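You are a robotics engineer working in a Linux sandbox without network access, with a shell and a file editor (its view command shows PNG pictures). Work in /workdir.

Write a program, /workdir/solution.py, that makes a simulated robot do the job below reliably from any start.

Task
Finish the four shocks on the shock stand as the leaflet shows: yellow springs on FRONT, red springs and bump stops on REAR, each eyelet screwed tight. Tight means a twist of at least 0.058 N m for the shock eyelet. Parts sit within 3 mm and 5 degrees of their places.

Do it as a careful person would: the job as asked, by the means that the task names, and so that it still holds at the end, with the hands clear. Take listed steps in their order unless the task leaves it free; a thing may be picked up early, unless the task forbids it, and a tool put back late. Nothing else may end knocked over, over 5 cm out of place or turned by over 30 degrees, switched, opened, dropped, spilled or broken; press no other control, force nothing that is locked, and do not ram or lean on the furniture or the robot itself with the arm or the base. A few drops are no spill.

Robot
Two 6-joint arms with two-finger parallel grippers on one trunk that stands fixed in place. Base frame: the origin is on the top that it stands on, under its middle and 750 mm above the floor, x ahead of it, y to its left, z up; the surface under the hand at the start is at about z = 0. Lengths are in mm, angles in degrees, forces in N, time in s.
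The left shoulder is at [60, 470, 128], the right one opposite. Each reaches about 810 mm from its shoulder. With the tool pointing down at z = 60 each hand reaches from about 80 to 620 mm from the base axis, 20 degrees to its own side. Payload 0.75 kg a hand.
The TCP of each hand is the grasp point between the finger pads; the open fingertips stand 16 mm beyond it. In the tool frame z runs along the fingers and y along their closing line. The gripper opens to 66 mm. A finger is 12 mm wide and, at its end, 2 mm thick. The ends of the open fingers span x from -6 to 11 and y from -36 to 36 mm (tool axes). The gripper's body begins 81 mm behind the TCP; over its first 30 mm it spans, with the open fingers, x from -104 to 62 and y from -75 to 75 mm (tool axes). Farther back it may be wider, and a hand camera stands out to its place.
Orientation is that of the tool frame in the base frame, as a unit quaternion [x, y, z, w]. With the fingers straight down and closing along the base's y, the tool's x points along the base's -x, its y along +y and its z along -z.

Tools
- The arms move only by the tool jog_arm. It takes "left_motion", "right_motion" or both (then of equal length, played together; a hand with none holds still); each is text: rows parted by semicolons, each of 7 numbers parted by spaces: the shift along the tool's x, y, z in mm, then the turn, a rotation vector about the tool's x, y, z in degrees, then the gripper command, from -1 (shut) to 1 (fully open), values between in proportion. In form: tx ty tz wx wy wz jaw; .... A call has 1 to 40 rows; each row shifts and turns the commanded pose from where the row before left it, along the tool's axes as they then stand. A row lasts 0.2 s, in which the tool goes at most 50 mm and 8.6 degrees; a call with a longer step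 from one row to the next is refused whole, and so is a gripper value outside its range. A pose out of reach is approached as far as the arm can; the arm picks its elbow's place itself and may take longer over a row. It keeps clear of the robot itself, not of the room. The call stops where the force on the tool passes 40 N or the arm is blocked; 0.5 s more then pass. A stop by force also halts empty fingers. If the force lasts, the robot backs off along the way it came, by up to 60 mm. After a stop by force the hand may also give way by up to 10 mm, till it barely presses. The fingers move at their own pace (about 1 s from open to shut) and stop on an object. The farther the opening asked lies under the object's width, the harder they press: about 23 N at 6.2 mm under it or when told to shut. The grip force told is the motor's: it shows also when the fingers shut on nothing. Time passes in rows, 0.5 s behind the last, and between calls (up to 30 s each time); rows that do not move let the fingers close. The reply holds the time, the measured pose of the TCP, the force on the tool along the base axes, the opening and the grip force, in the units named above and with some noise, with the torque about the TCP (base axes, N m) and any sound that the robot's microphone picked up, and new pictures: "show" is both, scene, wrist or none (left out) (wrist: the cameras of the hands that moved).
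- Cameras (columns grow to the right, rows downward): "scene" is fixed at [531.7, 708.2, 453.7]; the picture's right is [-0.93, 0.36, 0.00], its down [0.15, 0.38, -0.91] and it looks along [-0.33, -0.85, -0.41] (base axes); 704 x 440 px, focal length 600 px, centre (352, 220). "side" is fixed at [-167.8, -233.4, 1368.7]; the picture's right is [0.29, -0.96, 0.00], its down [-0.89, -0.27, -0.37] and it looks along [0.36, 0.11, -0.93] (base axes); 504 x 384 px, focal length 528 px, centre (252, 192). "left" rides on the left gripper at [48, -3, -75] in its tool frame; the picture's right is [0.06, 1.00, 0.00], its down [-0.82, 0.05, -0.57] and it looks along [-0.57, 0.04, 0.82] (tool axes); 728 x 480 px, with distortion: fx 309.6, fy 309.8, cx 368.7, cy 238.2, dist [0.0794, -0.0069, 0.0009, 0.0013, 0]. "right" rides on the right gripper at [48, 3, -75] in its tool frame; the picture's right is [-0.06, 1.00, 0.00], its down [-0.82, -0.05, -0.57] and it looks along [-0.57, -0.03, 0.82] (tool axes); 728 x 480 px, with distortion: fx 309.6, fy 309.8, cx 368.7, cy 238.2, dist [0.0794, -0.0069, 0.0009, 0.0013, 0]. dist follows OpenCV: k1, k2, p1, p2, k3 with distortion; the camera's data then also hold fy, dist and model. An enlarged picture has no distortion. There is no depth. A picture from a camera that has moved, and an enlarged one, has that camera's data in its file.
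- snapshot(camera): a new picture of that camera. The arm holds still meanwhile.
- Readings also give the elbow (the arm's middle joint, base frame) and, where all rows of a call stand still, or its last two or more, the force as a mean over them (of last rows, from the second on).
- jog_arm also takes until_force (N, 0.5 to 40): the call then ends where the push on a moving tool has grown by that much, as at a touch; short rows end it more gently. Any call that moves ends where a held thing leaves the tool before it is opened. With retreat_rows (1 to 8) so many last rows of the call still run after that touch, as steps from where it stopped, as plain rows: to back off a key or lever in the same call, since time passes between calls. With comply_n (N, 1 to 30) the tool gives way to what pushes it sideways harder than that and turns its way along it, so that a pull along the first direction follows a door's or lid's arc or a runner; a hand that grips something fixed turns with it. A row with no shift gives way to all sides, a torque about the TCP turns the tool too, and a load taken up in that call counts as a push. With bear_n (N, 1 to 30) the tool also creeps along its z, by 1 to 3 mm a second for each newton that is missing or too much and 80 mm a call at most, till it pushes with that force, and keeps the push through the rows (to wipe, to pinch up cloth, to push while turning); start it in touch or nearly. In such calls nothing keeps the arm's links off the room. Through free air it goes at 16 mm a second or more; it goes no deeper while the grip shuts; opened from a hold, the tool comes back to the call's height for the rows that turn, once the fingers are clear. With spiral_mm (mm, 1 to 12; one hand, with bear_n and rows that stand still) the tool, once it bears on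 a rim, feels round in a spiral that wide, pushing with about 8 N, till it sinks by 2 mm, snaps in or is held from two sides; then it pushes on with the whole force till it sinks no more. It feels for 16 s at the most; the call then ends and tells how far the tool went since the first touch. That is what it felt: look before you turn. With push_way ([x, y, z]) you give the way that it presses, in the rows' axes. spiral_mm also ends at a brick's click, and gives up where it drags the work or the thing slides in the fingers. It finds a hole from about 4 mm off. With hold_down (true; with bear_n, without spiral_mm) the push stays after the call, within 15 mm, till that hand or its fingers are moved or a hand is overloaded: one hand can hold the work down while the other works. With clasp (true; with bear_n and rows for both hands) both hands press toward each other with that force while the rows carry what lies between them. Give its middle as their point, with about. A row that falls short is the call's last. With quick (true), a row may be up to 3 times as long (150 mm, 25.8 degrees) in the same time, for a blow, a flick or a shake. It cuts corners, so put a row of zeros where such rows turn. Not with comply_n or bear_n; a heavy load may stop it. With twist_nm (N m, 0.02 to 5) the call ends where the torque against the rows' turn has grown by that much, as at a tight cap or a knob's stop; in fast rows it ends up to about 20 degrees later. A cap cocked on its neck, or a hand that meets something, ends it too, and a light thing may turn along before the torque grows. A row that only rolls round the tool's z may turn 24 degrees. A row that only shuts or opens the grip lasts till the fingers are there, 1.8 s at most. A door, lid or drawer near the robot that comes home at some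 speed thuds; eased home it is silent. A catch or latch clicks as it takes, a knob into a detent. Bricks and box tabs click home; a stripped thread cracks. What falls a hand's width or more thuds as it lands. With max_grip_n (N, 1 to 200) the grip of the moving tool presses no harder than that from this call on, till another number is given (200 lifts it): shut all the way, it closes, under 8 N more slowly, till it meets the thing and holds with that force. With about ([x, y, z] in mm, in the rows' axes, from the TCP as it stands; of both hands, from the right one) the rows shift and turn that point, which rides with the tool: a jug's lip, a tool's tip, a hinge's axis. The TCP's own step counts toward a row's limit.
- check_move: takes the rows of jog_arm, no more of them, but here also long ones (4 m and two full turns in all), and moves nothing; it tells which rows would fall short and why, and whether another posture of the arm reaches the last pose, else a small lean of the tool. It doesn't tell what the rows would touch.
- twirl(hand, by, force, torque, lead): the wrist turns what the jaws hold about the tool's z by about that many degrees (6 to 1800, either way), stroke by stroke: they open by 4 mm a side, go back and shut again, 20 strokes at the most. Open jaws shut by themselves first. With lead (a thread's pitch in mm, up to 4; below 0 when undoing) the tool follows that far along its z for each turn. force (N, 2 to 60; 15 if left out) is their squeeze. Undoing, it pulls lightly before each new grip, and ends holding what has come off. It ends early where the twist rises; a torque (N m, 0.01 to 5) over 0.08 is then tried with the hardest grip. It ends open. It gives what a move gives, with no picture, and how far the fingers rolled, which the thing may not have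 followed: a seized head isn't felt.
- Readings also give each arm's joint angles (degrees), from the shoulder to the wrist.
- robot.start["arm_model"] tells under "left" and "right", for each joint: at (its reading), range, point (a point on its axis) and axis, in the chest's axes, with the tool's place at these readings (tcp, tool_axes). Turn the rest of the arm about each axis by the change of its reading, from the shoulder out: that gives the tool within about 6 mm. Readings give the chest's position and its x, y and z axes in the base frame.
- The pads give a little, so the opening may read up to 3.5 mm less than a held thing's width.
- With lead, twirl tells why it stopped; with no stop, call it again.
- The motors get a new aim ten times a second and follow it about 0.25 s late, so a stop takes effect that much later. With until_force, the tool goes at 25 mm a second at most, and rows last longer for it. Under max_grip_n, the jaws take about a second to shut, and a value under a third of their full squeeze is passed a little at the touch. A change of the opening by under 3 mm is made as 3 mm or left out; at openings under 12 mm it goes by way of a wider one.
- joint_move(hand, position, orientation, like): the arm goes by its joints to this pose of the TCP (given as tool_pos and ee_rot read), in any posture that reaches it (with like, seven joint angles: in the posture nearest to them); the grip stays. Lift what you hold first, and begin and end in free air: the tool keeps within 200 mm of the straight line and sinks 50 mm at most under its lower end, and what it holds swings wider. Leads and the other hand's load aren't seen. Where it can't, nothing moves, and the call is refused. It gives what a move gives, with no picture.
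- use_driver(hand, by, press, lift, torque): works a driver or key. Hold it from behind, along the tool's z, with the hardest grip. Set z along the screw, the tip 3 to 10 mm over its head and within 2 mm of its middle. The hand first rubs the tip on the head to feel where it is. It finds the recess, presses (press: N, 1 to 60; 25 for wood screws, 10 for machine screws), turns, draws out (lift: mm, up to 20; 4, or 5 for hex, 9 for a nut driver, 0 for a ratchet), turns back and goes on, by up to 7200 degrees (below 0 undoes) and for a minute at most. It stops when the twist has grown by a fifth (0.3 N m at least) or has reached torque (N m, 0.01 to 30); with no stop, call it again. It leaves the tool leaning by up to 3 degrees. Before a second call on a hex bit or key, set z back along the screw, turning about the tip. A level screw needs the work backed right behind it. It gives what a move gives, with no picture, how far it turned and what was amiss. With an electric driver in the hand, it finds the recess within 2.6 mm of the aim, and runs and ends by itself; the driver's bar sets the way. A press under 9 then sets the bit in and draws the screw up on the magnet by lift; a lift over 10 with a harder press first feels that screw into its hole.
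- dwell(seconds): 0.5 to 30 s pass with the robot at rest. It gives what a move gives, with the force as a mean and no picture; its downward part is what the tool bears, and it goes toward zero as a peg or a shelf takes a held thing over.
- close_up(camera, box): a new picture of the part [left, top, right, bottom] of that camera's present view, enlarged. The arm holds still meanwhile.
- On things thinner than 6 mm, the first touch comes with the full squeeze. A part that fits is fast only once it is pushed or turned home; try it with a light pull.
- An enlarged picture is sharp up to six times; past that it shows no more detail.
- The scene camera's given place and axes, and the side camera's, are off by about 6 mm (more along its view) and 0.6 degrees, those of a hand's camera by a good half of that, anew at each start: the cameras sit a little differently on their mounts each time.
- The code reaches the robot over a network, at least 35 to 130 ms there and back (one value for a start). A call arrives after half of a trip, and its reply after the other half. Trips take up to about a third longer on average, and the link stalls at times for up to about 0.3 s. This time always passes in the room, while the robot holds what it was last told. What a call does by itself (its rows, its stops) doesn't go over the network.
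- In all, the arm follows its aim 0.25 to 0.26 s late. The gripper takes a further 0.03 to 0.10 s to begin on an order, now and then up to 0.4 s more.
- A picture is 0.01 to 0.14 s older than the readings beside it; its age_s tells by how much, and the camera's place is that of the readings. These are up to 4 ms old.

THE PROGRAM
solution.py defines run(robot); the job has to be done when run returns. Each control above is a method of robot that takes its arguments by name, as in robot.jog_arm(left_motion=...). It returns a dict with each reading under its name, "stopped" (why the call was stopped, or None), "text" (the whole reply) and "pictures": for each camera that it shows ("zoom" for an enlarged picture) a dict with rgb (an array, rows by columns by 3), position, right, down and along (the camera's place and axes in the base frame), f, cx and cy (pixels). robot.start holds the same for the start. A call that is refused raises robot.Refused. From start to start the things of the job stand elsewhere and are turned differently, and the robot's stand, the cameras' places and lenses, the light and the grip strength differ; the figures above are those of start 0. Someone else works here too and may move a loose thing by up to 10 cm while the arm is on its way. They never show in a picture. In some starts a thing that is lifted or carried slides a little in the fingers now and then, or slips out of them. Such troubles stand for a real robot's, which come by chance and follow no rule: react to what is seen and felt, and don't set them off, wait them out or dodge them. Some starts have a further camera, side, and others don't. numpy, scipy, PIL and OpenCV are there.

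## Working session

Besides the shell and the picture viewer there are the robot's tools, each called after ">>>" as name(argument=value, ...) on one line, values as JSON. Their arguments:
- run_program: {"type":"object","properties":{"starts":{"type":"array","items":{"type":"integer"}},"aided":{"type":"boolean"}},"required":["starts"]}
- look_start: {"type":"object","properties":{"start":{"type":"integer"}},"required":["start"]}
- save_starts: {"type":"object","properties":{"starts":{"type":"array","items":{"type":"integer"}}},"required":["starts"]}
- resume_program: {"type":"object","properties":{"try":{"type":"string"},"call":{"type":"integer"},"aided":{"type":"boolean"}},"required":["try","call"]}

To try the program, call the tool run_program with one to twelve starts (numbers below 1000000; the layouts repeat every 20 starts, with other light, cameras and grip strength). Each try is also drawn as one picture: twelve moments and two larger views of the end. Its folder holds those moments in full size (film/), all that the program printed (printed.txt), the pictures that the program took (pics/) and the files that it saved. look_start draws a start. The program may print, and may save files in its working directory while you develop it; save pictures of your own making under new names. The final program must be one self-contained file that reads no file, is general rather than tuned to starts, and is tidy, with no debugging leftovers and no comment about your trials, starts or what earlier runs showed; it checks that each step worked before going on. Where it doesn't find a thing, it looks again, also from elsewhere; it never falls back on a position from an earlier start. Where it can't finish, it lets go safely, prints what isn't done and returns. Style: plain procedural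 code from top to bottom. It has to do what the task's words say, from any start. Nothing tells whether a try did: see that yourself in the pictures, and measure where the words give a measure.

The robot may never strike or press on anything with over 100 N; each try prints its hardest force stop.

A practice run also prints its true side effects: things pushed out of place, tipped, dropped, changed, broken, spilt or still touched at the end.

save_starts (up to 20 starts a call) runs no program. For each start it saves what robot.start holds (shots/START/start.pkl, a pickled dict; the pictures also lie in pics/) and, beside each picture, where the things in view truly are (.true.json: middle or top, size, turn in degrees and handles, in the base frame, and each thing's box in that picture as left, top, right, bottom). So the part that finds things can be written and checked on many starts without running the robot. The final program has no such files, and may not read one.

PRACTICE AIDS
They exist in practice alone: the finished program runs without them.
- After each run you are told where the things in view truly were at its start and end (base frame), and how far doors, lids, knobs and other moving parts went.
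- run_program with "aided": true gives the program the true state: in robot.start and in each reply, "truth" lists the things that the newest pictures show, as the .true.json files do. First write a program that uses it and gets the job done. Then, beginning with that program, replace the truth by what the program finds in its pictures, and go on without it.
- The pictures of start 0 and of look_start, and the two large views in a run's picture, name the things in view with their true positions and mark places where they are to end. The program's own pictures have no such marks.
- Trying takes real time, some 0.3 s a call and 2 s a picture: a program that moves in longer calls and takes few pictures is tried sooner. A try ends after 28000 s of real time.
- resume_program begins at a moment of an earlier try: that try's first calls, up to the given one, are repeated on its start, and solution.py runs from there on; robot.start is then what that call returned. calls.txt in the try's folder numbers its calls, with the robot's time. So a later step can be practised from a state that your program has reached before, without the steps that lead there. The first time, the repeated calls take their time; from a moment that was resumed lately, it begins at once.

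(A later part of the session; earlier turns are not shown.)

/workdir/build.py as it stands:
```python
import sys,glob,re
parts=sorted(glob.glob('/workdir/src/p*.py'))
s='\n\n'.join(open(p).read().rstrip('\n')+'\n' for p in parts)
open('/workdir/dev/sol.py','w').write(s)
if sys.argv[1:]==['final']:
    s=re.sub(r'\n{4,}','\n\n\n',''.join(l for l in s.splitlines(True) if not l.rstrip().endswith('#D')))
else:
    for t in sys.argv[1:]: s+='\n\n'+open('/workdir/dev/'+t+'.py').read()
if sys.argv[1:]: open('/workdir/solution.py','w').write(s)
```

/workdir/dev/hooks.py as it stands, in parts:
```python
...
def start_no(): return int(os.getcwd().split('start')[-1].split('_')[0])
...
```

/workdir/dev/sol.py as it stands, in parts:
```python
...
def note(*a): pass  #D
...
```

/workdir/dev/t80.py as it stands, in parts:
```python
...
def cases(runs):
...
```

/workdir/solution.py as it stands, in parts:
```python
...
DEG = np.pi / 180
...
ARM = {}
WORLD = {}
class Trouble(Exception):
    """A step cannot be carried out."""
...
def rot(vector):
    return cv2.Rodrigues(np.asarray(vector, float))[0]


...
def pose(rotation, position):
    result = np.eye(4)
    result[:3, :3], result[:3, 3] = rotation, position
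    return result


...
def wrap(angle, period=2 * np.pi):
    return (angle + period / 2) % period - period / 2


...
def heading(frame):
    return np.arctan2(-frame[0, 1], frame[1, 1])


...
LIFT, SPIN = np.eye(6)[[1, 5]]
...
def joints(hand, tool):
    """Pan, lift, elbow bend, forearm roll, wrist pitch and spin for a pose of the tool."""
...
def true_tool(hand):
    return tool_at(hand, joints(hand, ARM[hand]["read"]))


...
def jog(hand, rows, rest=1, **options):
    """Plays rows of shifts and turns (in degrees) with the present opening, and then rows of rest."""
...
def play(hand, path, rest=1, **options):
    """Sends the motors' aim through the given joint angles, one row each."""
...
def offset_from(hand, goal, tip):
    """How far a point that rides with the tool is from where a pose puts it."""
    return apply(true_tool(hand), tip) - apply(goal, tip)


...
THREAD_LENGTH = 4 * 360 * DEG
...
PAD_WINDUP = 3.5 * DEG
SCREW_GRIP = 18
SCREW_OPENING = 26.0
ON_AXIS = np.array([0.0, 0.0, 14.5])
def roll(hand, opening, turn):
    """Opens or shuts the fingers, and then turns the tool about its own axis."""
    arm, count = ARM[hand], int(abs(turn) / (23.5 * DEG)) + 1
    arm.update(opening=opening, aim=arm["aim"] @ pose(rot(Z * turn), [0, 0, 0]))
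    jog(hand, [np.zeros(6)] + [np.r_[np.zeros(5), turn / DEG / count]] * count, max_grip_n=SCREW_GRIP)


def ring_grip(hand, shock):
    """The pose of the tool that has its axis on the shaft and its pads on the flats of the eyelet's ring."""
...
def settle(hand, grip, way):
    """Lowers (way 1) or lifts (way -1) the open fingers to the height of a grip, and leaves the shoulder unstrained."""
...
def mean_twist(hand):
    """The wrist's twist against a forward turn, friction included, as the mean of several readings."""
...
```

```bash
cd /workdir && cat dev/hooks.py dev/r8.py | head -150; ls runs/049_start892; cat > dev/t81.py <<'E'
import sys; sys.path.insert(0,'/workdir/dev')
from t80 import *
C=list(cases(['036','042','043','049']))
rows=[]
for c in C:
    S=np.array(c['S']); T=S[S[:,0]>1441]
    if S[-1,0]>1600:
        print(c['d']); print('\n'.join(l[:130] for l in c['lines'] if l.split()[2] in ('screw','settle','sink','depth','on','ring','hover') )[:4200]); continue
    m=T[:,4]>0.035
    late=np.mean(-T[m,-1]-(T[m,4]-0.14)/0.0045)
    rows.append((late,c['hand']=='left',c['lean'],*S[0,5:8],*S[1,5:8],*S[-1,5:8],S[0,-1],c['on'][-2][0],c['on'][-2][1],c['depth'][-1] if c['depth'] else 4.6))
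R=np.array(rows); print(len(R)); print(np.histogram(R[:,0],np.arange(-12,32,2)))
names='hand lean x0 y0 z0 x1 y1 z1 xe ye ze askew0 onz onyaw depth'.split()
for i,n in enumerate(names): print(n,'%.2f'%np.corrcoef(R[:,0],R[:,i+1])[0,1], '%.2f'%np.corrcoef(R[:,0],np.abs(R[:,i+1]))[0,1],end='; ')
print('r0 %.2f'%np.corrcoef(R[:,0],np.hypot(R[:,3],R[:,4]))[0,1],'r1 %.2f'%np.corrcoef(R[:,0],np.hypot(R[:,6],R[:,7]))[0,1])
E
python3 dev/t81.py
```

```text
import pickle as _pk, time as _tm, os, traceback
np.set_printoptions(precision=2, suppress=True, linewidth=200, sign=' ', floatmode='fixed')
def dump(name,obj): _pk.dump(obj,open(name,'wb'))
def state(): return {'ARM':ARM,'WORLD':{k:v for k,v in WORLD.items() if k!='robot'}}
def start_no(): return int(os.getcwd().split('start')[-1].split('_')[0])
def restore(robot,path):
    x=_pk.load(open('/workdir/runs/'+path,'rb')); ARM.update(x[0]['ARM']); WORLD.update(x[0]['WORLD']); WORLD['robot']=robot; return x[1:]
def brief(r): return ' | '.join(l for l in r['text'].split('\n') if not l.startswith(('left','chest','right','clock')))
_T0=_tm.time(); CALLS=[0,0.0]; KEPT=[0]
def _f(x): return '%.2f'%x if isinstance(x,(float,np.floating)) else '('+' '.join(map(_f,x))+')' if isinstance(x,tuple) else str(x)
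def note(*a):
    with open('log.txt','a') as f: f.write('%4d %4.0f %s\n'%(CALLS[0],_tm.time()-_T0,' '.join(map(_f,a))))
def keep(tag,part,views,frame):
    KEPT[0]+=1; os.makedirs('kept',exist_ok=True)
    vs=[{k:(cv2.imencode('.jpg',v[k],[1,96])[1] if k=='rgb' else v[k]) for k in v if k not in('edges','mat')} for v in views]
    dump('kept/%04d_%s.pkl'%(CALLS[0],tag),(part,vs,frame,{h:{k:ARM[h][k] for k in('mount','errors')} for h in HANDS},{k:WORLD.get(k) for k in('shocks','stand frame','board')}))
class Spy:
    def __init__(s,r,n=0): s.r=r; s.Refused=r.Refused; s.start=r.start; s.last=None; CALLS[0]=n
    def __getattr__(s,n):
        def f(**k):
            CALLS[0]+=1; r=getattr(s.r,n)(**k); s.last=r
            if r.get('stopped') or r.get('sound'): note('!!',n,brief(r)[:300])
            return r
        return f
def checkpoint(name): note('== checkpoint',name); dump('%s.pkl'%name,(state(),CALLS[0]))
def resume(robot,path):
    n,=restore(robot,path); WORLD['robot']=Spy(robot,n)
_survey=survey
def survey():
    if WORLD['surveys']>=12: raise RuntimeError('too many surveys')
    note('SURVEY'); _survey()
# 500-599: slips while threaded; 600-699: drops at the end of a way / unseen thing on the set-down spot; else plain
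N=start_no(); _rng=np.random.default_rng(N)
SLIPS={k:int(_rng.integers(1,3)) for k in STEPS if 500<=N<600}; INSIDE=[0]
_thread=thread; _sink=sink
def thread(hand,shock,yaw,release):
    k=ARM[hand]['held']['kind']
    if k in SLIPS:
        SLIPS[k]-=1; INSIDE[0]=SLIPS[k]==0
    try: return _thread(hand,shock,yaw,release)
    finally: INSIDE[0]=0
def fumble(hand):
    jaw='%.3f'%(2*(ARM[hand]['gap']+8)/66-1); z='0 0 0 0 0 0 '
    r=WORLD['robot'].jog_arm(**{hand+'_motion':';'.join([z+jaw]*3+[z+'-1']*2)})
    note('!! SLIP',ARM[hand]['held']['kind'],r[hand+'_finger_gap']); return r
def sink(hand,*a,**k):
    r=_sink(hand,*a,**k)
    if INSIDE[0] and (r[2]<3.5 or _rng.random()<0.3):
        INSIDE[0]=0; reply=fumble(hand)
        if N%3: take_readings(reply); ARM[hand].update({'aim':ARM[hand]['read'],'in step':False}); raise Trouble('practice slip')
    return r
TODO={'collar':1,'cup':1,'eyelet':1,'bump stop':1} if 600<=N<700 else {}
_mount=mount
def mount(hand,shock):
    held=ARM[hand]['held']; k=held['kind']
    if TODO.get(k):
        TODO[k]=0
        _,spot,yaw,tilt=plan_setting_down(hand,held,free_spots((hand,hand_beside(shock))))
        travel(hand,placing(held,yaw,tilt,spot+Z*(12 if k=='collar' else 3)),rest=3); note('!! AT',spot)
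        if k in('collar','cup'):
            take_readings(fumble(hand)); ARM[hand].update({'aim':ARM[hand]['read'],'in step':False}); raise Trouble('practice drop')
        let_go(hand); TODO['again '+k]=1; raise Trouble('practice: left unmapped')
    if TODO.get('again '+k):
        TODO['again '+k]=0; note('!! AGAIN'); return False
    return _mount(hand,shock)
_run=run
def run(robot):
    try: _run(Spy(robot))
    except Exception: note(traceback.format_exc()); print(traceback.format_exc(-3))
    note('END')
bumpstop-28.pkl
bumpstop-84.pkl
calls.txt
collar-28.pkl
collar-84.pkl
collar28.pkl
collar84.pkl
cup-28.pkl
cup-84.pkl
cup28.pkl
cup84.pkl
eyelet-28.pkl
eyelet-84.pkl
eyelet28.pkl
eyelet84.pkl
film
film.png
kept
log.txt
longspring-28.pkl
longspring-84.pkl
pics
printed.txt
screw-28.pkl
screw-84.pkl
screw28.pkl
screw84.pkl
shortspring28.pkl
shortspring84.pkl
solution.py
views1.pkl
049 892
 729 2178 hover [-0.23  1.90 -4.29]
 730 2180 hover [-1.29  0.53  0.70]
 731 2182 hover [ 0.07  0.29  0.21]
 732 2185 sink [ 0.51  0.35  3.36] 5 [ 0.50  1.90  5.40] 5.80
 735 2193 depth 4.62
 740 2204 on shock eyelet [-0.05 -0.04  2.89] [  0.12  -0.55 136.15] 24.82 0.39
 747 2224 on shock eyelet [-0.03 -0.03  3.10] [ -0.02  -0.04 136.48] 66.67 0.45
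 747 2224 ring right 136.48 0.00 [ 57.55 -45.29  41.74  -3.81  92.26 -76.50]
 748 2226 hover [-0.10 -0.62 -1.89]
 749 2227 sink [ 0.03  0.23  3.70] 5 [-0.30  0.60  2.00] 25.80
 751 2228 settle 1 [ 0.30 -0.53 -3.13]
 752 2229 hover [ 0.05 -0.52 -0.71]
 753 2230 sink [-0.40 -0.60  2.30] 5 [-3.20 -3.20 -0.40] 25.80
 755 2231 settle 1 [-0.51 -1.56 -1.42]
 761 2237 screw 0.00 -76.71 6.10 0.01 0.00 [-0.26 -0.09 -2.43] 50.23
 762 2243 screw 171.49 94.68 6.10 0.04 0.00 [ 0.05  0.16 -0.98] 58.75
 764 2251 screw 351.49 94.61 6.00 0.05 0.00 [-0.98  0.44 -0.57] 58.91
 766 2260 screw 531.49 94.34 6.20 0.07 0.00 [-0.45  0.33 -0.43] 59.16
 768 2269 screw 711.49 94.38 6.10 0.06 0.00 [-1.40  0.85  0.01] 59.17
 770 2279 screw 891.49 94.46 6.20 0.09 0.00 [-0.57  0.55  1.25] 59.03
 772 2289 screw 1071.49 94.59 6.10 0.09 0.00 [-0.78  0.52  0.83] 58.92
 774 2298 screw 1251.49 94.46 6.20 0.04 0.00 [ 0.31 -0.04  0.40] 58.90
 776 2307 screw 1431.49 94.61 6.10 0.09 0.00 [-1.21  0.75  0.91] 58.90
 781 2319 screw 1449.49 -67.62 6.00 0.01 -0.01 [-0.14 -0.15  1.17] 41.10
 785 2328 screw 1467.49 -49.63 6.00 0.07 0.02 [-0.10 -0.09  1.16] 23.08
 789 2337 screw 1485.49 -31.48 6.00 0.03 -0.01 [-0.05 -0.09  1.04] 4.93
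 793 2346 screw 1490.42 -26.81 6.00 0.06 0.00 [-0.07 -0.17  1.06] 0.23
 797 2357 screw 1508.42 -8.49 6.00 0.07 0.02 [-0.08 -0.16  1.08] -18.11
 801 2366 screw 1526.42 9.48 6.10 0.04 -0.02 [-0.19 -0.26  1.08] -36.07
 805 2375 screw 1544.42 27.40 6.10 0.03 -0.01 [-0.06 -0.16  0.95] -53.97
 809 2384 screw 1562.42 45.35 6.10 0.06 0.01 [-0.07 -0.24  0.97] -71.94
 813 2393 screw 1580.42 63.62 6.10 0.04 -0.00 [-0.06 -0.28  0.96] 89.82
 818 2404 screw 1598.42 -98.69 6.10 0.06 0.02 [-0.24 -0.26  0.99] 72.11
 822 2413 screw 1616.42 -80.67 6.10 0.02 -0.01 [-0.21 -0.44  1.01] 54.09
 826 2422 screw 1634.42 -62.50 6.20 0.07 0.06 [-0.14 -0.44  0.97] 35.95
 830 2431 screw 1652.42 -44.69 6.20 0.10 0.06 [-0.11 -0.51  0.98] 18.10
 834 2441 screw 1670.42 -26.68 7.40 0.18 0.12 [-0.10 -0.92  1.07] 0.07
 839 2450 on shock eyelet [-0.16 -0.19  0.10] [  0.28   0.54  98.17] 31.78 0.43
162
(array([ 1, 10, 10, 26, 16, 23, 27, 13, 12,  7,  4,  3,  1,  2,  3,  0,  2,
        1,  1,  0,  0]), array([-12, -10,  -8,  -6,  -4,  -2,   0,   2,   4,   6,   8,  10,  12,
        14,  16,  18,  20,  22,  24,  26,  28,  30]))
hand -0.08 -0.08; lean -0.00 -0.00; x0 0.05 0.08; y0 -0.04 0.07; z0 -0.07 0.07; x1 0.03 -0.03; y1 -0.08 0.05; z1 -0.13 0.09; xe 0.05 0.02; ye -0.12 0.08; ze -0.26 -0.13; askew0 -0.15 -0.15; onz -0.02 -0.02; onyaw -0.12 -0.12; depth -0.00 -0.00; r0 0.08 r1 0.01
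```

```bash
cd /workdir && cat > dev/e80.py <<'E'
# experiment: eyelets only; how does the start of the turning affect the angle of the seat?
STEPS=("eyelet",); N=start_no(); COUNT=[0]
def sroll(hand,opening,turn,pace):
    arm,count=ARM[hand],int(abs(turn)/(pace*DEG))+1
    arm.update(opening=opening,aim=arm["aim"]@pose(rot(Z*turn),[0,0,0]))
    jog(hand,[np.zeros(6)]+[np.r_[np.zeros(5),turn/DEG/count]]*count,max_grip_n=SCREW_GRIP)
def askew_of(hand): return wrap(heading(true_tool(hand))+PAD_WINDUP-heading(WORLD["stand frame"])-np.pi/2,np.pi)
def forward(hand,shock,variant,tag):
    arm=ARM[hand]; roll(hand,0.0,0.0); flats=arm['gap']; a0=askew_of(hand)/DEG; turned=0.0; fr=[]
    z0=offset_from(hand,ring_grip(hand,shock),ON_AXIS); f0=arm['force'][2]
    if variant in (2,3): play(hand,[joints(hand,arm['aim'])+LIFT*0.85*DEG]*2)
    if variant in (1,2): sroll(hand,0.0,48*DEG,3); turned=48*DEG
    elif variant==3: roll(hand,0.0,70*DEG); turned=70*DEG
    z1=offset_from(hand,ring_grip(hand,shock),ON_AXIS); f1=arm['force'][2]
    if variant in (2,3): play(hand,[joints(hand,arm['aim'])-LIFT*0.85*DEG]*2)
    R=[]; twist=0
    while turned<THREAD_LENGTH+300*DEG:
        shock['turned']=turned; grip=ring_grip(hand,shock); offset=offset_from(hand,grip,ON_AXIS)
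        if twist>0.15 or arm['gap']>flats+0.9: break
        if not 4.5<arm['gap']<8.5 or np.hypot(*offset[:2])>4.5: raise Trouble('off flats')
        back=np.pi*(joints(hand,arm['aim'])[5]>(60 if twist<0.04 else 135)*DEG)
        if back or abs(offset[2])>3.5:
            roll(hand,SCREW_OPENING,-back); height=offset_from(hand,grip,ON_AXIS)[2]
            if abs(height)>2.5: settle(hand,grip,np.sign(height))
        step=max(8*DEG,min(THREAD_LENGTH-24*DEG-turned,95*DEG-joints(hand,arm['aim'])[5]))
        turned+=step; roll(hand,0.0,step)
        if turned<THREAD_LENGTH-23*DEG: fr.append(mean_twist(hand) if turned>900*DEG else arm['twist'])
        else: twist=mean_twist(hand)-np.median(fr); R.append((round(turned/DEG-1440),round(askew_of(hand)/DEG),round(twist,3),round(arm['gap']-flats,1)))
    import json
    with open('exp.txt','a') as f: f.write(json.dumps(dict(tag=tag,variant=variant,hand=hand,a0=a0,z0=list(z0),z1=list(z1),f0=f0,f1=f1,fr=fr,R=R))+'\n')
    return turned,twist
def backward(hand,shock,turned):
    arm=ARM[hand]
    while turned>-20*DEG+1e-6:
        shock['turned']=max(turned,0); grip=ring_grip(hand,shock)
        if joints(hand,arm['aim'])[5]<-50*DEG:
            roll(hand,SCREW_OPENING,np.pi); height=offset_from(hand,grip,ON_AXIS)[2]
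            if abs(height)>2.5: settle(hand,grip,np.sign(height))
        step=min(turned+20*DEG,joints(hand,arm['aim'])[5]+100*DEG); turned-=step; roll(hand,0.0,-step)
        note('back',turned/DEG,arm['gap'],arm['twist'],offset_from(hand,grip,ON_AXIS),arm['force'])
    roll(hand,SCREW_OPENING,0.0)
def turn_until_tight(hand,shock):
    variant=(N+COUNT[0])%4; COUNT[0]+=1
    roll(hand,SCREW_OPENING,-15*DEG); roll(hand,SCREW_OPENING,15*DEG)
    turned,twist=forward(hand,shock,variant,'fresh')
    if COUNT[0] in (1,4):
        backward(hand,shock,turned)
        if joints(hand,ARM[hand]['aim'])[5]>30*DEG: roll(hand,SCREW_OPENING,-np.pi)
        turned,twist=forward(hand,shock,variant,'again')
    return twist
_run=run
def run(robot):
    try: _run(Spy(robot))
    except Exception: note(traceback.format_exc()); print(traceback.format_exc(-3))
def report(): print('end')
E
python3 build.py hooks e80 && python3 -m py_compile solution.py
```

```text
(no output)
```

>>> run_program(starts=[0,1,2,3,7,8,9,10,20,22,23,29])

```text
start 0: the program ran to its end; ended at 1076 s after 609 calls; force stops 0; side effects: none; picture: runs/051_start0/film.png
truly, at the start (base frame, mm): preload collar middle [323.0, 152.0, 21.0], turned -65.0 degrees; short spring middle [430.0, 143.0, 47.0], turned -90.0 degrees; spring cup middle [465.0, 4.0, 22.0], turned -97.0 degrees; preload collar middle [512.0, -398.0, 5.0], turned 167.0 degrees; short spring middle [437.0, -215.0, 47.0], turned -131.0 degrees; spring cup middle [379.0, -405.0, 6.0], turned 147.0 degrees; preload collar middle [384.0, 96.0, 21.0], turned -44.0 degrees; long spring middle [430.0, 85.0, 54.0], turned -90.0 degrees; spring cup middle [213.0, 78.0, 22.0], turned -136.0 degrees; bump stop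 middle [448.0, 203.0, 22.0], turned -176.0 degrees; preload collar middle [176.0, -328.0, 5.0], turned -117.0 degrees; long spring middle [430.0, -293.0, 54.0], turned -90.0 degrees; spring cup middle [343.0, -254.0, 22.0], turned 84.0 degrees; bump stop middle [430.0, -351.0, 22.0], turned -90.0 degrees; shock eyelet middle [270.0, 201.0, 30.0], turned -90.0 degrees; shock eyelet middle [270.0, -351.0, 30.0], turned -90.0 degrees
truly, at the end (base frame, mm): preload collar middle [323.0, 152.0, 21.0], turned -65.0 degrees; short spring middle [430.0, 143.0, 47.0], turned -90.0 degrees; spring cup middle [465.0, 4.0, 22.0], turned -97.0 degrees; preload collar middle [512.0, -398.0, 5.0], turned 167.0 degrees; short spring middle [437.0, -215.0, 47.0], turned -131.0 degrees; spring cup middle [379.0, -405.0, 6.0], turned 147.0 degrees; preload collar middle [384.0, 96.0, 21.0], turned -44.0 degrees; long spring middle [430.0, 85.0, 54.0], turned -90.0 degrees; spring cup middle [213.0, 78.0, 22.0], turned -136.0 degrees; bump stop middle [448.0, 203.0, 22.0], turned -176.0 degrees; preload collar middle [176.0, -328.0, 5.0], turned -117.0 degrees; long spring middle [430.0, -293.0, 54.0], turned -90.0 degrees; spring cup middle [343.0, -254.0, 22.0], turned 84.0 degrees; shock eyelet middle [350.0, -46.0, 140.0], turned -43.0 degrees; shock eyelet middle [350.0, -158.0, 154.0], turned 140.0 degrees; shock eyelet middle [350.0, 10.0, 140.0], turned -40.0 degrees
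The eyelet of the outer REAR shock is tight at 0.21 N m.
The eyelet of the inner REAR shock is tight at 0.16 N m.
The eyelet of the inner FRONT shock is tight at 0.21 N m.
The eyelet of the outer FRONT shock is tight at 0.20 N m.
end

start 1: the program ran to its end; ended at 1616 s after 819 calls; force stops 0; side effects: none; picture: runs/051_start1/film.png
truly, at the start (base frame, mm): preload collar middle [231.0, 224.0, 21.0], turned 145.0 degrees; short spring middle [430.0, 243.0, 47.0], turned -90.0 degrees; spring cup middle [237.0, -43.0, 22.0], turned -75.0 degrees; preload collar middle [286.0, -170.0, 21.0], turned 25.0 degrees; short spring middle [430.0, -135.0, 47.0], turned -90.0 degrees; spring cup middle [177.0, -112.0, 6.0], turned 143.0 degrees; preload collar middle [221.0, 45.0, 21.0], turned 100.0 degrees; long spring middle [408.0, 190.0, 54.0], turned -179.0 degrees; spring cup middle [253.0, 120.0, 22.0], turned 106.0 degrees; bump stop middle [430.0, 301.0, 22.0], turned -90.0 degrees; preload collar middle [207.0, -300.0, 5.0], turned -68.0 degrees; long spring middle [415.0, -176.0, 54.0], turned 122.0 degrees; spring cup middle [322.0, -282.0, 22.0], turned 21.0 degrees; bump stop middle [430.0, -251.0, 22.0], turned -90.0 degrees; shock eyelet middle [291.0, 306.0, 21.0], turned 30.0 degrees; shock eyelet middle [270.0, -251.0, 30.0], turned -90.0 degrees
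truly, at the end (base frame, mm): preload collar middle [301.0, 219.0, 21.0], turned 149.0 degrees; short spring middle [431.0, 243.0, 47.0], turned -90.0 degrees; spring cup middle [238.0, -43.0, 22.0], turned -75.0 degrees; preload collar middle [287.0, -170.0, 21.0], turned 25.0 degrees; short spring middle [431.0, -135.0, 47.0], turned -90.0 degrees; spring cup middle [177.0, -112.0, 6.0], turned 143.0 degrees; preload collar middle [222.0, 45.0, 21.0], turned 100.0 degrees; long spring middle [409.0, 189.0, 54.0], turned -179.0 degrees; spring cup middle [254.0, 120.0, 22.0], turned 106.0 degrees; bump stop middle [431.0, 301.0, 22.0], turned -90.0 degrees; preload collar middle [207.0, -300.0, 5.0], turned -68.0 degrees; long spring middle [416.0, -176.0, 54.0], turned 122.0 degrees; spring cup middle [323.0, -282.0, 22.0], turned 21.0 degrees; bump stop middle [431.0, -251.0, 22.0], turned -90.0 degrees; shock eyelet middle [351.0, 108.0, 140.0], turned 139.0 degrees; shock eyelet middle [351.0, -60.0, 154.0], turned -70.0 degrees
The eyelet of the outer REAR shock is tight at 0.12 N m.
The eyelet of the inner REAR shock is tight at 0.27 N m.
The eyelet of the inner FRONT shock is tight at 0.17 N m.
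Mishap: the left arm was stopped: stopped in row 31 (left hand): the held thing left the tool; the commanded pose is now the measured one.
Mishap: the left arm was stopped: stopped in row 23 (left hand): the held thing left the tool; the commanded pose is now the measured one.
The eyelet of the outer FRONT shock is tight at 0.19 N m.
end

start 2: the program ran to its end; ended at 1286 s after 686 calls; force stops 0; side effects: none; picture: runs/051_start2/film.png
truly, at the start (base frame, mm): preload collar middle [212.0, 250.0, 5.0], turned -68.0 degrees; short spring middle [430.0, 143.0, 47.0], turned -90.0 degrees; spring cup middle [282.0, -174.0, 22.0], turned -98.0 degrees; preload collar middle [434.0, -425.0, 5.0], turned 14.0 degrees; short spring middle [417.0, -253.0, 47.0], turned 87.0 degrees; spring cup middle [323.0, -290.0, 22.0], turned 38.0 degrees; preload collar middle [171.0, 147.0, 5.0], turned 130.0 degrees; long spring middle [430.0, 85.0, 54.0], turned -90.0 degrees; spring cup middle [480.0, 36.0, 22.0], turned 87.0 degrees; bump stop middle [430.0, 201.0, 22.0], turned -90.0 degrees; preload collar middle [242.0, -266.0, 21.0], turned -172.0 degrees; long spring middle [430.0, -293.0, 54.0], turned -90.0 degrees; bump stop middle [430.0, -351.0, 22.0], turned -90.0 degrees; shock eyelet middle [270.0, 201.0, 30.0], turned -90.0 degrees; shock eyelet middle [270.0, -351.0, 30.0], turned -90.0 degrees; shock eyelet middle [350.0, 201.0, 30.0], turned -90.0 degrees
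truly, at the end (base frame, mm): preload collar middle [212.0, 250.0, 5.0], turned -68.0 degrees; short spring middle [430.0, 144.0, 47.0], turned -90.0 degrees; spring cup middle [283.0, -173.0, 22.0], turned -98.0 degrees; preload collar middle [434.0, -425.0, 5.0], turned 14.0 degrees; short spring middle [418.0, -252.0, 47.0], turned 87.0 degrees; spring cup middle [324.0, -289.0, 22.0], turned 38.0 degrees; preload collar middle [171.0, 147.0, 5.0], turned 130.0 degrees; long spring middle [430.0, 86.0, 54.0], turned -90.0 degrees; spring cup middle [480.0, 37.0, 22.0], turned 87.0 degrees; bump stop middle [430.0, 202.0, 22.0], turned -90.0 degrees; preload collar middle [243.0, -265.0, 21.0], turned -172.0 degrees; long spring middle [431.0, -292.0, 54.0], turned -90.0 degrees; spring cup middle [502.0, -353.0, 10.0], turned 20.0 degrees; bump stop middle [431.0, -350.0, 22.0], turned -90.0 degrees; shock eyelet middle [350.0, 10.0, 140.0], turned -47.0 degrees; shock eyelet middle [351.0, -158.0, 154.0], turned 142.0 degrees
The eyelet of the outer REAR shock is tight at 0.24 N m.
The eyelet of the inner REAR shock is tight at 0.18 N m.
The eyelet of the inner FRONT shock is tight at 0.17 N m.
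The eyelet of the outer FRONT shock is tight at 0.23 N m.
end

start 3: the program ran to its end; ended at 1182 s after 651 calls; force stops 0; side effects: none; picture: runs/051_start3/film.png
truly, at the start (base frame, mm): preload collar middle [301.0, 266.0, 21.0], turned 169.0 degrees; short spring middle [430.0, 243.0, 47.0], turned -90.0 degrees; spring cup middle [197.0, 260.0, 6.0], turned 13.0 degrees; preload collar middle [250.0, -188.0, 21.0], turned 78.0 degrees; short spring middle [430.0, -135.0, 47.0], turned -90.0 degrees; spring cup middle [391.0, -320.0, 6.0], turned -54.0 degrees; preload collar middle [260.0, 51.0, 21.0], turned -153.0 degrees; long spring middle [430.0, 185.0, 54.0], turned -90.0 degrees; spring cup middle [251.0, 255.0, 22.0], turned 140.0 degrees; bump stop middle [414.0, 282.0, 22.0], turned -108.0 degrees; preload collar middle [343.0, -311.0, 5.0], turned 25.0 degrees; long spring middle [430.0, -193.0, 54.0], turned -90.0 degrees; spring cup middle [223.0, -298.0, 6.0], turned -152.0 degrees; shock eyelet middle [270.0, 301.0, 30.0], turned -90.0 degrees; shock eyelet middle [270.0, -251.0, 30.0], turned -90.0 degrees; shock eyelet middle [350.0, 301.0, 30.0], turned -90.0 degrees
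truly, at the end (base frame, mm): preload collar middle [302.0, 266.0, 21.0], turned 169.0 degrees; short spring middle [431.0, 243.0, 47.0], turned -90.0 degrees; spring cup middle [197.0, 260.0, 6.0], turned 13.0 degrees; preload collar middle [251.0, -188.0, 21.0], turned 78.0 degrees; short spring middle [431.0, -135.0, 47.0], turned -90.0 degrees; spring cup middle [391.0, -320.0, 6.0], turned -54.0 degrees; preload collar middle [261.0, 51.0, 21.0], turned -153.0 degrees; long spring middle [431.0, 185.0, 54.0], turned -90.0 degrees; spring cup middle [252.0, 255.0, 22.0], turned 140.0 degrees; bump stop middle [415.0, 282.0, 22.0], turned -108.0 degrees; preload collar middle [343.0, -311.0, 5.0], turned 25.0 degrees; long spring middle [431.0, -193.0, 54.0], turned -90.0 degrees; spring cup middle [223.0, -298.0, 6.0], turned -152.0 degrees; bump stop middle [431.0, -251.0, 22.0], turned -90.0 degrees; shock eyelet middle [351.0, 53.0, 140.0], turned -44.0 degrees; shock eyelet middle [351.0, -59.0, 154.0], turned -40.0 degrees
The eyelet of the outer REAR shock is tight at 0.17 N m.
The eyelet of the inner REAR shock is tight at 0.18 N m.
The eyelet of the inner FRONT shock is tight at 0.19 N m.
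The eyelet of the outer FRONT shock is tight at 0.19 N m.
end

start 7: the program ran to its end; ended at 1209 s after 655 calls; force stops 0; side effects: none; picture: runs/051_start7/film.png
truly, at the start (base frame, mm): preload collar middle [227.0, 97.0, 21.0], turned 24.0 degrees; short spring middle [430.0, 165.0, 47.0], turned -93.0 degrees; spring cup middle [410.0, -59.0, 22.0], turned -171.0 degrees; preload collar middle [359.0, -376.0, 21.0], turned -129.0 degrees; short spring middle [430.0, -235.0, 47.0], turned -90.0 degrees; spring cup middle [221.0, -334.0, 22.0], turned 108.0 degrees; preload collar middle [199.0, 149.0, 12.0], turned 104.0 degrees; long spring middle [416.0, 67.0, 54.0], turned -40.0 degrees; spring cup middle [344.0, 98.0, 22.0], turned -94.0 degrees; bump stop middle [430.0, 201.0, 22.0], turned -90.0 degrees; preload collar middle [502.0, -327.0, 12.0], turned -132.0 degrees; long spring middle [430.0, -293.0, 54.0], turned -90.0 degrees; spring cup middle [202.0, -267.0, 12.0], turned -39.0 degrees; shock eyelet middle [270.0, 201.0, 30.0], turned -90.0 degrees; shock eyelet middle [270.0, -351.0, 30.0], turned -90.0 degrees; shock eyelet middle [350.0, 201.0, 30.0], turned -90.0 degrees
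truly, at the end (base frame, mm): preload collar middle [227.0, 97.0, 21.0], turned 24.0 degrees; short spring middle [430.0, 165.0, 47.0], turned -93.0 degrees; spring cup middle [410.0, -59.0, 22.0], turned -171.0 degrees; preload collar middle [359.0, -376.0, 21.0], turned -129.0 degrees; short spring middle [430.0, -235.0, 47.0], turned -90.0 degrees; spring cup middle [221.0, -334.0, 22.0], turned 108.0 degrees; preload collar middle [198.0, 149.0, 12.0], turned 103.0 degrees; long spring middle [416.0, 67.0, 54.0], turned -40.0 degrees; spring cup middle [344.0, 98.0, 22.0], turned -94.0 degrees; bump stop middle [430.0, 201.0, 22.0], turned -90.0 degrees; preload collar middle [506.0, -327.0, 5.0], turned -134.0 degrees; long spring middle [430.0, -293.0, 54.0], turned -90.0 degrees; spring cup middle [201.0, -267.0, 12.0], turned -35.0 degrees; shock eyelet middle [351.0, -47.0, 140.0], turned -43.0 degrees; shock eyelet middle [350.0, -159.0, 154.0], turned -39.0 degrees; shock eyelet middle [351.0, 9.0, 140.0], turned -39.0 degrees
The eyelet of the outer REAR shock is tight at 0.15 N m.
The eyelet of the inner REAR shock is tight at 0.23 N m.
The eyelet of the inner FRONT shock is tight at 0.18 N m.
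The eyelet of the outer FRONT shock is tight at 0.19 N m.
end

start 8: the program ran to its end; ended at 1087 s after 663 calls; force stops 0; side effects: none; picture: runs/051_start8/film.png
truly, at the start (base frame, mm): preload collar middle [180.0, 263.0, 5.0], turned -38.0 degrees; short spring middle [426.0, 266.0, 47.0], turned 61.0 degrees; spring cup middle [418.0, 34.0, 22.0], turned -77.0 degrees; preload collar middle [234.0, -342.0, 5.0], turned 155.0 degrees; short spring middle [430.0, -135.0, 47.0], turned -90.0 degrees; spring cup middle [470.0, -279.0, 22.0], turned -117.0 degrees; preload collar middle [425.0, 93.0, 21.0], turned 4.0 degrees; long spring middle [430.0, 185.0, 54.0], turned -90.0 degrees; spring cup middle [479.0, 177.0, 22.0], turned -109.0 degrees; bump stop middle [430.0, 301.0, 22.0], turned -90.0 degrees; preload collar middle [202.0, -113.0, 13.0], turned -90.0 degrees; long spring middle [430.0, -193.0, 54.0], turned -90.0 degrees; spring cup middle [314.0, -323.0, 6.0], turned -98.0 degrees; bump stop middle [430.0, -251.0, 22.0], turned -90.0 degrees; shock eyelet middle [270.0, 301.0, 30.0], turned -90.0 degrees; shock eyelet middle [270.0, -251.0, 30.0], turned -90.0 degrees
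truly, at the end (base frame, mm): preload collar middle [180.0, 263.0, 5.0], turned -38.0 degrees; short spring middle [427.0, 266.0, 47.0], turned 61.0 degrees; spring cup middle [419.0, 34.0, 22.0], turned -77.0 degrees; preload collar middle [234.0, -342.0, 5.0], turned 155.0 degrees; short spring middle [430.0, -135.0, 47.0], turned -90.0 degrees; spring cup middle [470.0, -279.0, 22.0], turned -117.0 degrees; preload collar middle [426.0, 93.0, 21.0], turned 4.0 degrees; long spring middle [431.0, 185.0, 54.0], turned -90.0 degrees; spring cup middle [480.0, 177.0, 22.0], turned -109.0 degrees; bump stop middle [431.0, 301.0, 22.0], turned -90.0 degrees; preload collar middle [201.0, -113.0, 13.0], turned -89.0 degrees; long spring middle [430.0, -193.0, 54.0], turned -90.0 degrees; spring cup middle [314.0, -323.0, 6.0], turned -98.0 degrees; bump stop middle [430.0, -251.0, 22.0], turned -90.0 degrees; shock eyelet middle [351.0, 53.0, 140.0], turned -43.0 degrees; shock eyelet middle [351.0, -59.0, 154.0], turned -40.0 degrees
The eyelet of the outer REAR shock is tight at 0.22 N m.
The eyelet of the inner REAR shock is tight at 0.18 N m.
The eyelet of the inner FRONT shock is tight at 0.20 N m.
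The eyelet of the outer FRONT shock is tight at 0.21 N m.
end

start 9: the program ran to its end; ended at 1085 s after 598 calls; force stops 0; side effects: none; picture: runs/051_start9/film.png
truly, at the start (base frame, mm): preload collar middle [355.0, 249.0, 21.0], turned 3.0 degrees; short spring middle [447.0, 256.0, 47.0], turned -104.0 degrees; spring cup middle [226.0, 138.0, 22.0], turned 105.0 degrees; preload collar middle [511.0, -241.0, 5.0], turned -79.0 degrees; short spring middle [430.0, -135.0, 47.0], turned -90.0 degrees; spring cup middle [201.0, -296.0, 6.0], turned 166.0 degrees; preload collar middle [254.0, -47.0, 21.0], turned 162.0 degrees; long spring middle [430.0, 185.0, 54.0], turned -90.0 degrees; spring cup middle [414.0, 0.0, 22.0], turned -28.0 degrees; bump stop middle [430.0, 301.0, 22.0], turned -90.0 degrees; preload collar middle [476.0, -308.0, 5.0], turned -30.0 degrees; long spring middle [430.0, -193.0, 54.0], turned -90.0 degrees; spring cup middle [396.0, -304.0, 6.0], turned -162.0 degrees; bump stop middle [430.0, -251.0, 22.0], turned -90.0 degrees; shock eyelet middle [270.0, 301.0, 30.0], turned -90.0 degrees; shock eyelet middle [270.0, -251.0, 30.0], turned -90.0 degrees
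truly, at the end (base frame, mm): preload collar middle [355.0, 249.0, 21.0], turned 3.0 degrees; short spring middle [447.0, 256.0, 47.0], turned -104.0 degrees; spring cup middle [226.0, 138.0, 22.0], turned 105.0 degrees; preload collar middle [511.0, -241.0, 5.0], turned -79.0 degrees; short spring middle [431.0, -135.0, 47.0], turned -90.0 degrees; spring cup middle [201.0, -296.0, 6.0], turned 166.0 degrees; preload collar middle [255.0, -47.0, 21.0], turned 162.0 degrees; long spring middle [430.0, 185.0, 54.0], turned -90.0 degrees; spring cup middle [415.0, 0.0, 22.0], turned -28.0 degrees; bump stop middle [430.0, 301.0, 22.0], turned -90.0 degrees; preload collar middle [476.0, -308.0, 5.0], turned -30.0 degrees; long spring middle [431.0, -193.0, 54.0], turned -90.0 degrees; spring cup middle [396.0, -304.0, 6.0], turned -162.0 degrees; bump stop middle [431.0, -251.0, 22.0], turned -90.0 degrees; shock eyelet middle [351.0, 53.0, 140.0], turned -43.0 degrees; shock eyelet middle [351.0, -59.0, 154.0], turned -41.0 degrees
The eyelet of the outer REAR shock is tight at 0.11 N m.
The eyelet of the inner REAR shock is tight at 0.24 N m.
The eyelet of the inner FRONT shock is tight at 0.20 N m.
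The eyelet of the outer FRONT shock is tight at 0.24 N m.
end

start 10: the program ran to its end; ended at 1125 s after 622 calls; force stops 0; side effects: none; picture: runs/051_start10/film.png
truly, at the start (base frame, mm): preload collar middle [182.0, -75.0, 5.0], turned 124.0 degrees; short spring middle [430.0, 243.0, 47.0], turned -90.0 degrees; spring cup middle [197.0, -7.0, 6.0], turned -21.0 degrees; preload collar middle [346.0, -300.0, 5.0], turned -59.0 degrees; short spring middle [430.0, -135.0, 47.0], turned -90.0 degrees; spring cup middle [176.0, -159.0, 6.0], turned -31.0 degrees; preload collar middle [266.0, -43.0, 21.0], turned 92.0 degrees; long spring middle [430.0, 185.0, 54.0], turned -90.0 degrees; spring cup middle [232.0, 138.0, 22.0], turned 107.0 degrees; bump stop middle [430.0, 301.0, 22.0], turned -90.0 degrees; preload collar middle [279.0, -131.0, 21.0], turned -154.0 degrees; long spring middle [430.0, -193.0, 54.0], turned -90.0 degrees; spring cup middle [485.0, -254.0, 22.0], turned -163.0 degrees; bump stop middle [429.0, -269.0, 22.0], turned -115.0 degrees; shock eyelet middle [270.0, 301.0, 30.0], turned -90.0 degrees; shock eyelet middle [270.0, -251.0, 30.0], turned -90.0 degrees
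truly, at the end (base frame, mm): preload collar middle [182.0, -75.0, 5.0], turned 124.0 degrees; short spring middle [430.0, 243.0, 47.0], turned -90.0 degrees; spring cup middle [197.0, -7.0, 6.0], turned -21.0 degrees; preload collar middle [346.0, -300.0, 5.0], turned -59.0 degrees; short spring middle [430.0, -135.0, 47.0], turned -90.0 degrees; spring cup middle [176.0, -159.0, 6.0], turned -31.0 degrees; preload collar middle [266.0, -43.0, 21.0], turned 92.0 degrees; long spring middle [430.0, 185.0, 54.0], turned -90.0 degrees; spring cup middle [232.0, 138.0, 22.0], turned 107.0 degrees; bump stop middle [430.0, 301.0, 22.0], turned -90.0 degrees; preload collar middle [279.0, -131.0, 21.0], turned -154.0 degrees; long spring middle [430.0, -193.0, 54.0], turned -90.0 degrees; spring cup middle [485.0, -254.0, 22.0], turned -164.0 degrees; bump stop middle [429.0, -269.0, 22.0], turned -116.0 degrees; shock eyelet middle [351.0, 52.0, 140.0], turned -44.0 degrees; shock eyelet middle [350.0, -60.0, 154.0], turned -38.0 degrees
The eyelet of the outer REAR shock is tight at 0.22 N m.
The eyelet of the inner REAR shock is tight at 0.17 N m.
The eyelet of the inner FRONT shock is tight at 0.18 N m.
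The eyelet of the outer FRONT shock is tight at 0.13 N m.
end

start 20: the program ran to its end; ended at 1095 s after 617 calls; force stops 0; side effects: none; picture: runs/051_start20/film.png
truly, at the start (base frame, mm): preload collar middle [323.0, 152.0, 21.0], turned -65.0 degrees; short spring middle [430.0, 143.0, 47.0], turned -90.0 degrees; spring cup middle [465.0, 4.0, 22.0], turned -97.0 degrees; preload collar middle [512.0, -398.0, 5.0], turned 167.0 degrees; short spring middle [437.0, -215.0, 47.0], turned -131.0 degrees; spring cup middle [379.0, -405.0, 6.0], turned 147.0 degrees; preload collar middle [384.0, 96.0, 21.0], turned -44.0 degrees; long spring middle [430.0, 85.0, 54.0], turned -90.0 degrees; spring cup middle [213.0, 78.0, 22.0], turned -136.0 degrees; bump stop middle [448.0, 203.0, 22.0], turned -176.0 degrees; preload collar middle [176.0, -328.0, 5.0], turned -117.0 degrees; long spring middle [430.0, -293.0, 54.0], turned -90.0 degrees; spring cup middle [343.0, -254.0, 22.0], turned 84.0 degrees; bump stop middle [430.0, -351.0, 22.0], turned -90.0 degrees; shock eyelet middle [270.0, 201.0, 30.0], turned -90.0 degrees; shock eyelet middle [270.0, -351.0, 30.0], turned -90.0 degrees
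truly, at the end (base frame, mm): preload collar middle [323.0, 152.0, 21.0], turned -65.0 degrees; short spring middle [430.0, 143.0, 47.0], turned -90.0 degrees; spring cup middle [465.0, 4.0, 22.0], turned -97.0 degrees; preload collar middle [512.0, -398.0, 5.0], turned 167.0 degrees; short spring middle [438.0, -215.0, 47.0], turned -131.0 degrees; spring cup middle [379.0, -405.0, 6.0], turned 147.0 degrees; preload collar middle [384.0, 96.0, 21.0], turned -44.0 degrees; long spring middle [430.0, 85.0, 54.0], turned -90.0 degrees; spring cup middle [213.0, 78.0, 22.0], turned -136.0 degrees; bump stop middle [448.0, 203.0, 22.0], turned -176.0 degrees; preload collar middle [176.0, -328.0, 5.0], turned -117.0 degrees; long spring middle [431.0, -293.0, 54.0], turned -90.0 degrees; spring cup middle [344.0, -254.0, 22.0], turned 84.0 degrees; bump stop middle [431.0, -351.0, 22.0], turned -90.0 degrees; shock eyelet middle [351.0, -47.0, 140.0], turned -59.0 degrees; shock eyelet middle [351.0, -159.0, 154.0], turned 139.0 degrees
The eyelet of the outer REAR shock is tight at 0.19 N m.
The eyelet of the inner REAR shock is tight at 0.19 N m.
The eyelet of the inner FRONT shock is tight at 0.19 N m.
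The eyelet of the outer FRONT shock is tight at 0.18 N m.
end

start 22: the program ran to its end; ended at 1363 s after 700 calls; force stops 0; side effects: none; picture: runs/051_start22/film.png
truly, at the start (base frame, mm): preload collar middle [212.0, 250.0, 5.0], turned -68.0 degrees; short spring middle [430.0, 143.0, 47.0], turned -90.0 degrees; spring cup middle [282.0, -174.0, 22.0], turned -98.0 degrees; preload collar middle [434.0, -425.0, 5.0], turned 14.0 degrees; short spring middle [417.0, -253.0, 47.0], turned 87.0 degrees; spring cup middle [323.0, -290.0, 22.0], turned 38.0 degrees; preload collar middle [171.0, 147.0, 5.0], turned 130.0 degrees; long spring middle [430.0, 85.0, 54.0], turned -90.0 degrees; spring cup middle [480.0, 36.0, 22.0], turned 87.0 degrees; bump stop middle [430.0, 201.0, 22.0], turned -90.0 degrees; preload collar middle [242.0, -266.0, 21.0], turned -172.0 degrees; long spring middle [430.0, -293.0, 54.0], turned -90.0 degrees; spring cup middle [501.0, -353.0, 10.0], turned 19.0 degrees; bump stop middle [430.0, -351.0, 22.0], turned -90.0 degrees; shock eyelet middle [270.0, 201.0, 30.0], turned -90.0 degrees; shock eyelet middle [270.0, -351.0, 30.0], turned -90.0 degrees
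truly, at the end (base frame, mm): preload collar middle [212.0, 250.0, 5.0], turned -68.0 degrees; short spring middle [430.0, 144.0, 47.0], turned -90.0 degrees; spring cup middle [283.0, -173.0, 22.0], turned -98.0 degrees; preload collar middle [434.0, -425.0, 5.0], turned 14.0 degrees; short spring middle [418.0, -252.0, 47.0], turned 87.0 degrees; spring cup middle [324.0, -289.0, 22.0], turned 38.0 degrees; preload collar middle [171.0, 147.0, 5.0], turned 130.0 degrees; long spring middle [430.0, 86.0, 54.0], turned -90.0 degrees; spring cup middle [480.0, 37.0, 22.0], turned 87.0 degrees; bump stop middle [430.0, 202.0, 22.0], turned -90.0 degrees; preload collar middle [243.0, -265.0, 21.0], turned -172.0 degrees; long spring middle [431.0, -292.0, 54.0], turned -90.0 degrees; spring cup middle [501.0, -353.0, 10.0], turned 20.0 degrees; bump stop middle [431.0, -350.0, 22.0], turned -90.0 degrees; shock eyelet middle [351.0, 10.0, 140.0], turned -38.0 degrees; shock eyelet middle [351.0, -158.0, 154.0], turned 141.0 degrees
The eyelet of the outer REAR shock is tight at 0.19 N m.
Mishap: the eyelet is no longer where it was.
The eyelet of the inner REAR shock is tight at 0.17 N m.
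The eyelet of the inner FRONT shock is tight at 0.19 N m.
The eyelet of the outer FRONT shock is tight at 0.22 N m.
end

start 23: the program ran to its end; ended at 1151 s after 634 calls; force stops 0; side effects: none; picture: runs/051_start23/film.png
truly, at the start (base frame, mm): preload collar middle [301.0, 266.0, 21.0], turned 169.0 degrees; short spring middle [430.0, 243.0, 47.0], turned -90.0 degrees; spring cup middle [196.0, 260.0, 6.0], turned 13.0 degrees; preload collar middle [250.0, -188.0, 21.0], turned 78.0 degrees; short spring middle [430.0, -135.0, 47.0], turned -90.0 degrees; spring cup middle [391.0, -320.0, 6.0], turned -54.0 degrees; preload collar middle [260.0, 51.0, 21.0], turned -153.0 degrees; long spring middle [430.0, 185.0, 54.0], turned -90.0 degrees; spring cup middle [251.0, 255.0, 22.0], turned 140.0 degrees; bump stop middle [414.0, 282.0, 22.0], turned -107.0 degrees; preload collar middle [343.0, -311.0, 5.0], turned 26.0 degrees; long spring middle [430.0, -193.0, 54.0], turned -90.0 degrees; spring cup middle [223.0, -298.0, 6.0], turned -152.0 degrees; bump stop middle [430.0, -251.0, 22.0], turned -90.0 degrees; shock eyelet middle [270.0, 301.0, 30.0], turned -90.0 degrees; shock eyelet middle [270.0, -251.0, 30.0], turned -90.0 degrees
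truly, at the end (base frame, mm): preload collar middle [301.0, 266.0, 21.0], turned 169.0 degrees; short spring middle [430.0, 243.0, 47.0], turned -90.0 degrees; spring cup middle [196.0, 260.0, 6.0], turned 13.0 degrees; preload collar middle [251.0, -188.0, 21.0], turned 78.0 degrees; short spring middle [431.0, -135.0, 47.0], turned -90.0 degrees; spring cup middle [391.0, -320.0, 6.0], turned -54.0 degrees; preload collar middle [261.0, 51.0, 21.0], turned -153.0 degrees; long spring middle [430.0, 185.0, 54.0], turned -90.0 degrees; spring cup middle [251.0, 255.0, 22.0], turned 140.0 degrees; bump stop middle [414.0, 282.0, 22.0], turned -107.0 degrees; preload collar middle [343.0, -311.0, 5.0], turned 26.0 degrees; long spring middle [431.0, -193.0, 54.0], turned -90.0 degrees; spring cup middle [223.0, -298.0, 6.0], turned -152.0 degrees; bump stop middle [431.0, -251.0, 22.0], turned -90.0 degrees; shock eyelet middle [351.0, 110.0, 140.0], turned -39.0 degrees; shock eyelet middle [351.0, -58.0, 154.0], turned -40.0 degrees
The eyelet of the outer REAR shock is tight at 0.19 N m.
The eyelet of the inner REAR shock is tight at 0.18 N m.
The eyelet of the inner FRONT shock is tight at 0.19 N m.
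The eyelet of the outer FRONT shock is tight at 0.17 N m.
end

start 29: the program ran to its end; ended at 1124 s after 628 calls; force stops 0; side effects: none; picture: runs/051_start29/film.png
truly, at the start (base frame, mm): preload collar middle [355.0, 249.0, 21.0], turned 3.0 degrees; short spring middle [447.0, 256.0, 47.0], turned -104.0 degrees; spring cup middle [226.0, 138.0, 22.0], turned 105.0 degrees; preload collar middle [511.0, -241.0, 5.0], turned -79.0 degrees; short spring middle [430.0, -135.0, 47.0], turned -90.0 degrees; spring cup middle [201.0, -296.0, 6.0], turned 166.0 degrees; preload collar middle [254.0, -47.0, 21.0], turned 162.0 degrees; long spring middle [430.0, 185.0, 54.0], turned -90.0 degrees; spring cup middle [414.0, 0.0, 22.0], turned -28.0 degrees; bump stop middle [430.0, 301.0, 22.0], turned -90.0 degrees; preload collar middle [476.0, -308.0, 5.0], turned -30.0 degrees; long spring middle [430.0, -193.0, 54.0], turned -90.0 degrees; spring cup middle [396.0, -304.0, 6.0], turned -162.0 degrees; bump stop middle [430.0, -251.0, 22.0], turned -90.0 degrees; shock eyelet middle [270.0, 301.0, 30.0], turned -90.0 degrees; shock eyelet middle [270.0, -251.0, 30.0], turned -90.0 degrees
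truly, at the end (base frame, mm): preload collar middle [356.0, 249.0, 21.0], turned 3.0 degrees; short spring middle [448.0, 256.0, 47.0], turned -104.0 degrees; spring cup middle [227.0, 138.0, 22.0], turned 105.0 degrees; preload collar middle [511.0, -241.0, 5.0], turned -79.0 degrees; short spring middle [431.0, -135.0, 47.0], turned -90.0 degrees; spring cup middle [201.0, -296.0, 6.0], turned 166.0 degrees; preload collar middle [255.0, -47.0, 21.0], turned 162.0 degrees; long spring middle [431.0, 185.0, 54.0], turned -90.0 degrees; spring cup middle [415.0, 0.0, 22.0], turned -28.0 degrees; bump stop middle [431.0, 301.0, 22.0], turned -90.0 degrees; preload collar middle [476.0, -308.0, 5.0], turned -30.0 degrees; long spring middle [431.0, -193.0, 54.0], turned -90.0 degrees; spring cup middle [396.0, -304.0, 6.0], turned -162.0 degrees; bump stop middle [431.0, -251.0, 22.0], turned -90.0 degrees; shock eyelet middle [351.0, 53.0, 140.0], turned -43.0 degrees; shock eyelet middle [351.0, -59.0, 154.0], turned -100.0 degrees
The eyelet of the outer REAR shock is tight at 0.14 N m.
The eyelet of the inner REAR shock is tight at 0.28 N m.
The eyelet of the inner FRONT shock is tight at 0.21 N m.
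The eyelet of the outer FRONT shock is tight at 0.19 N m.
end
```

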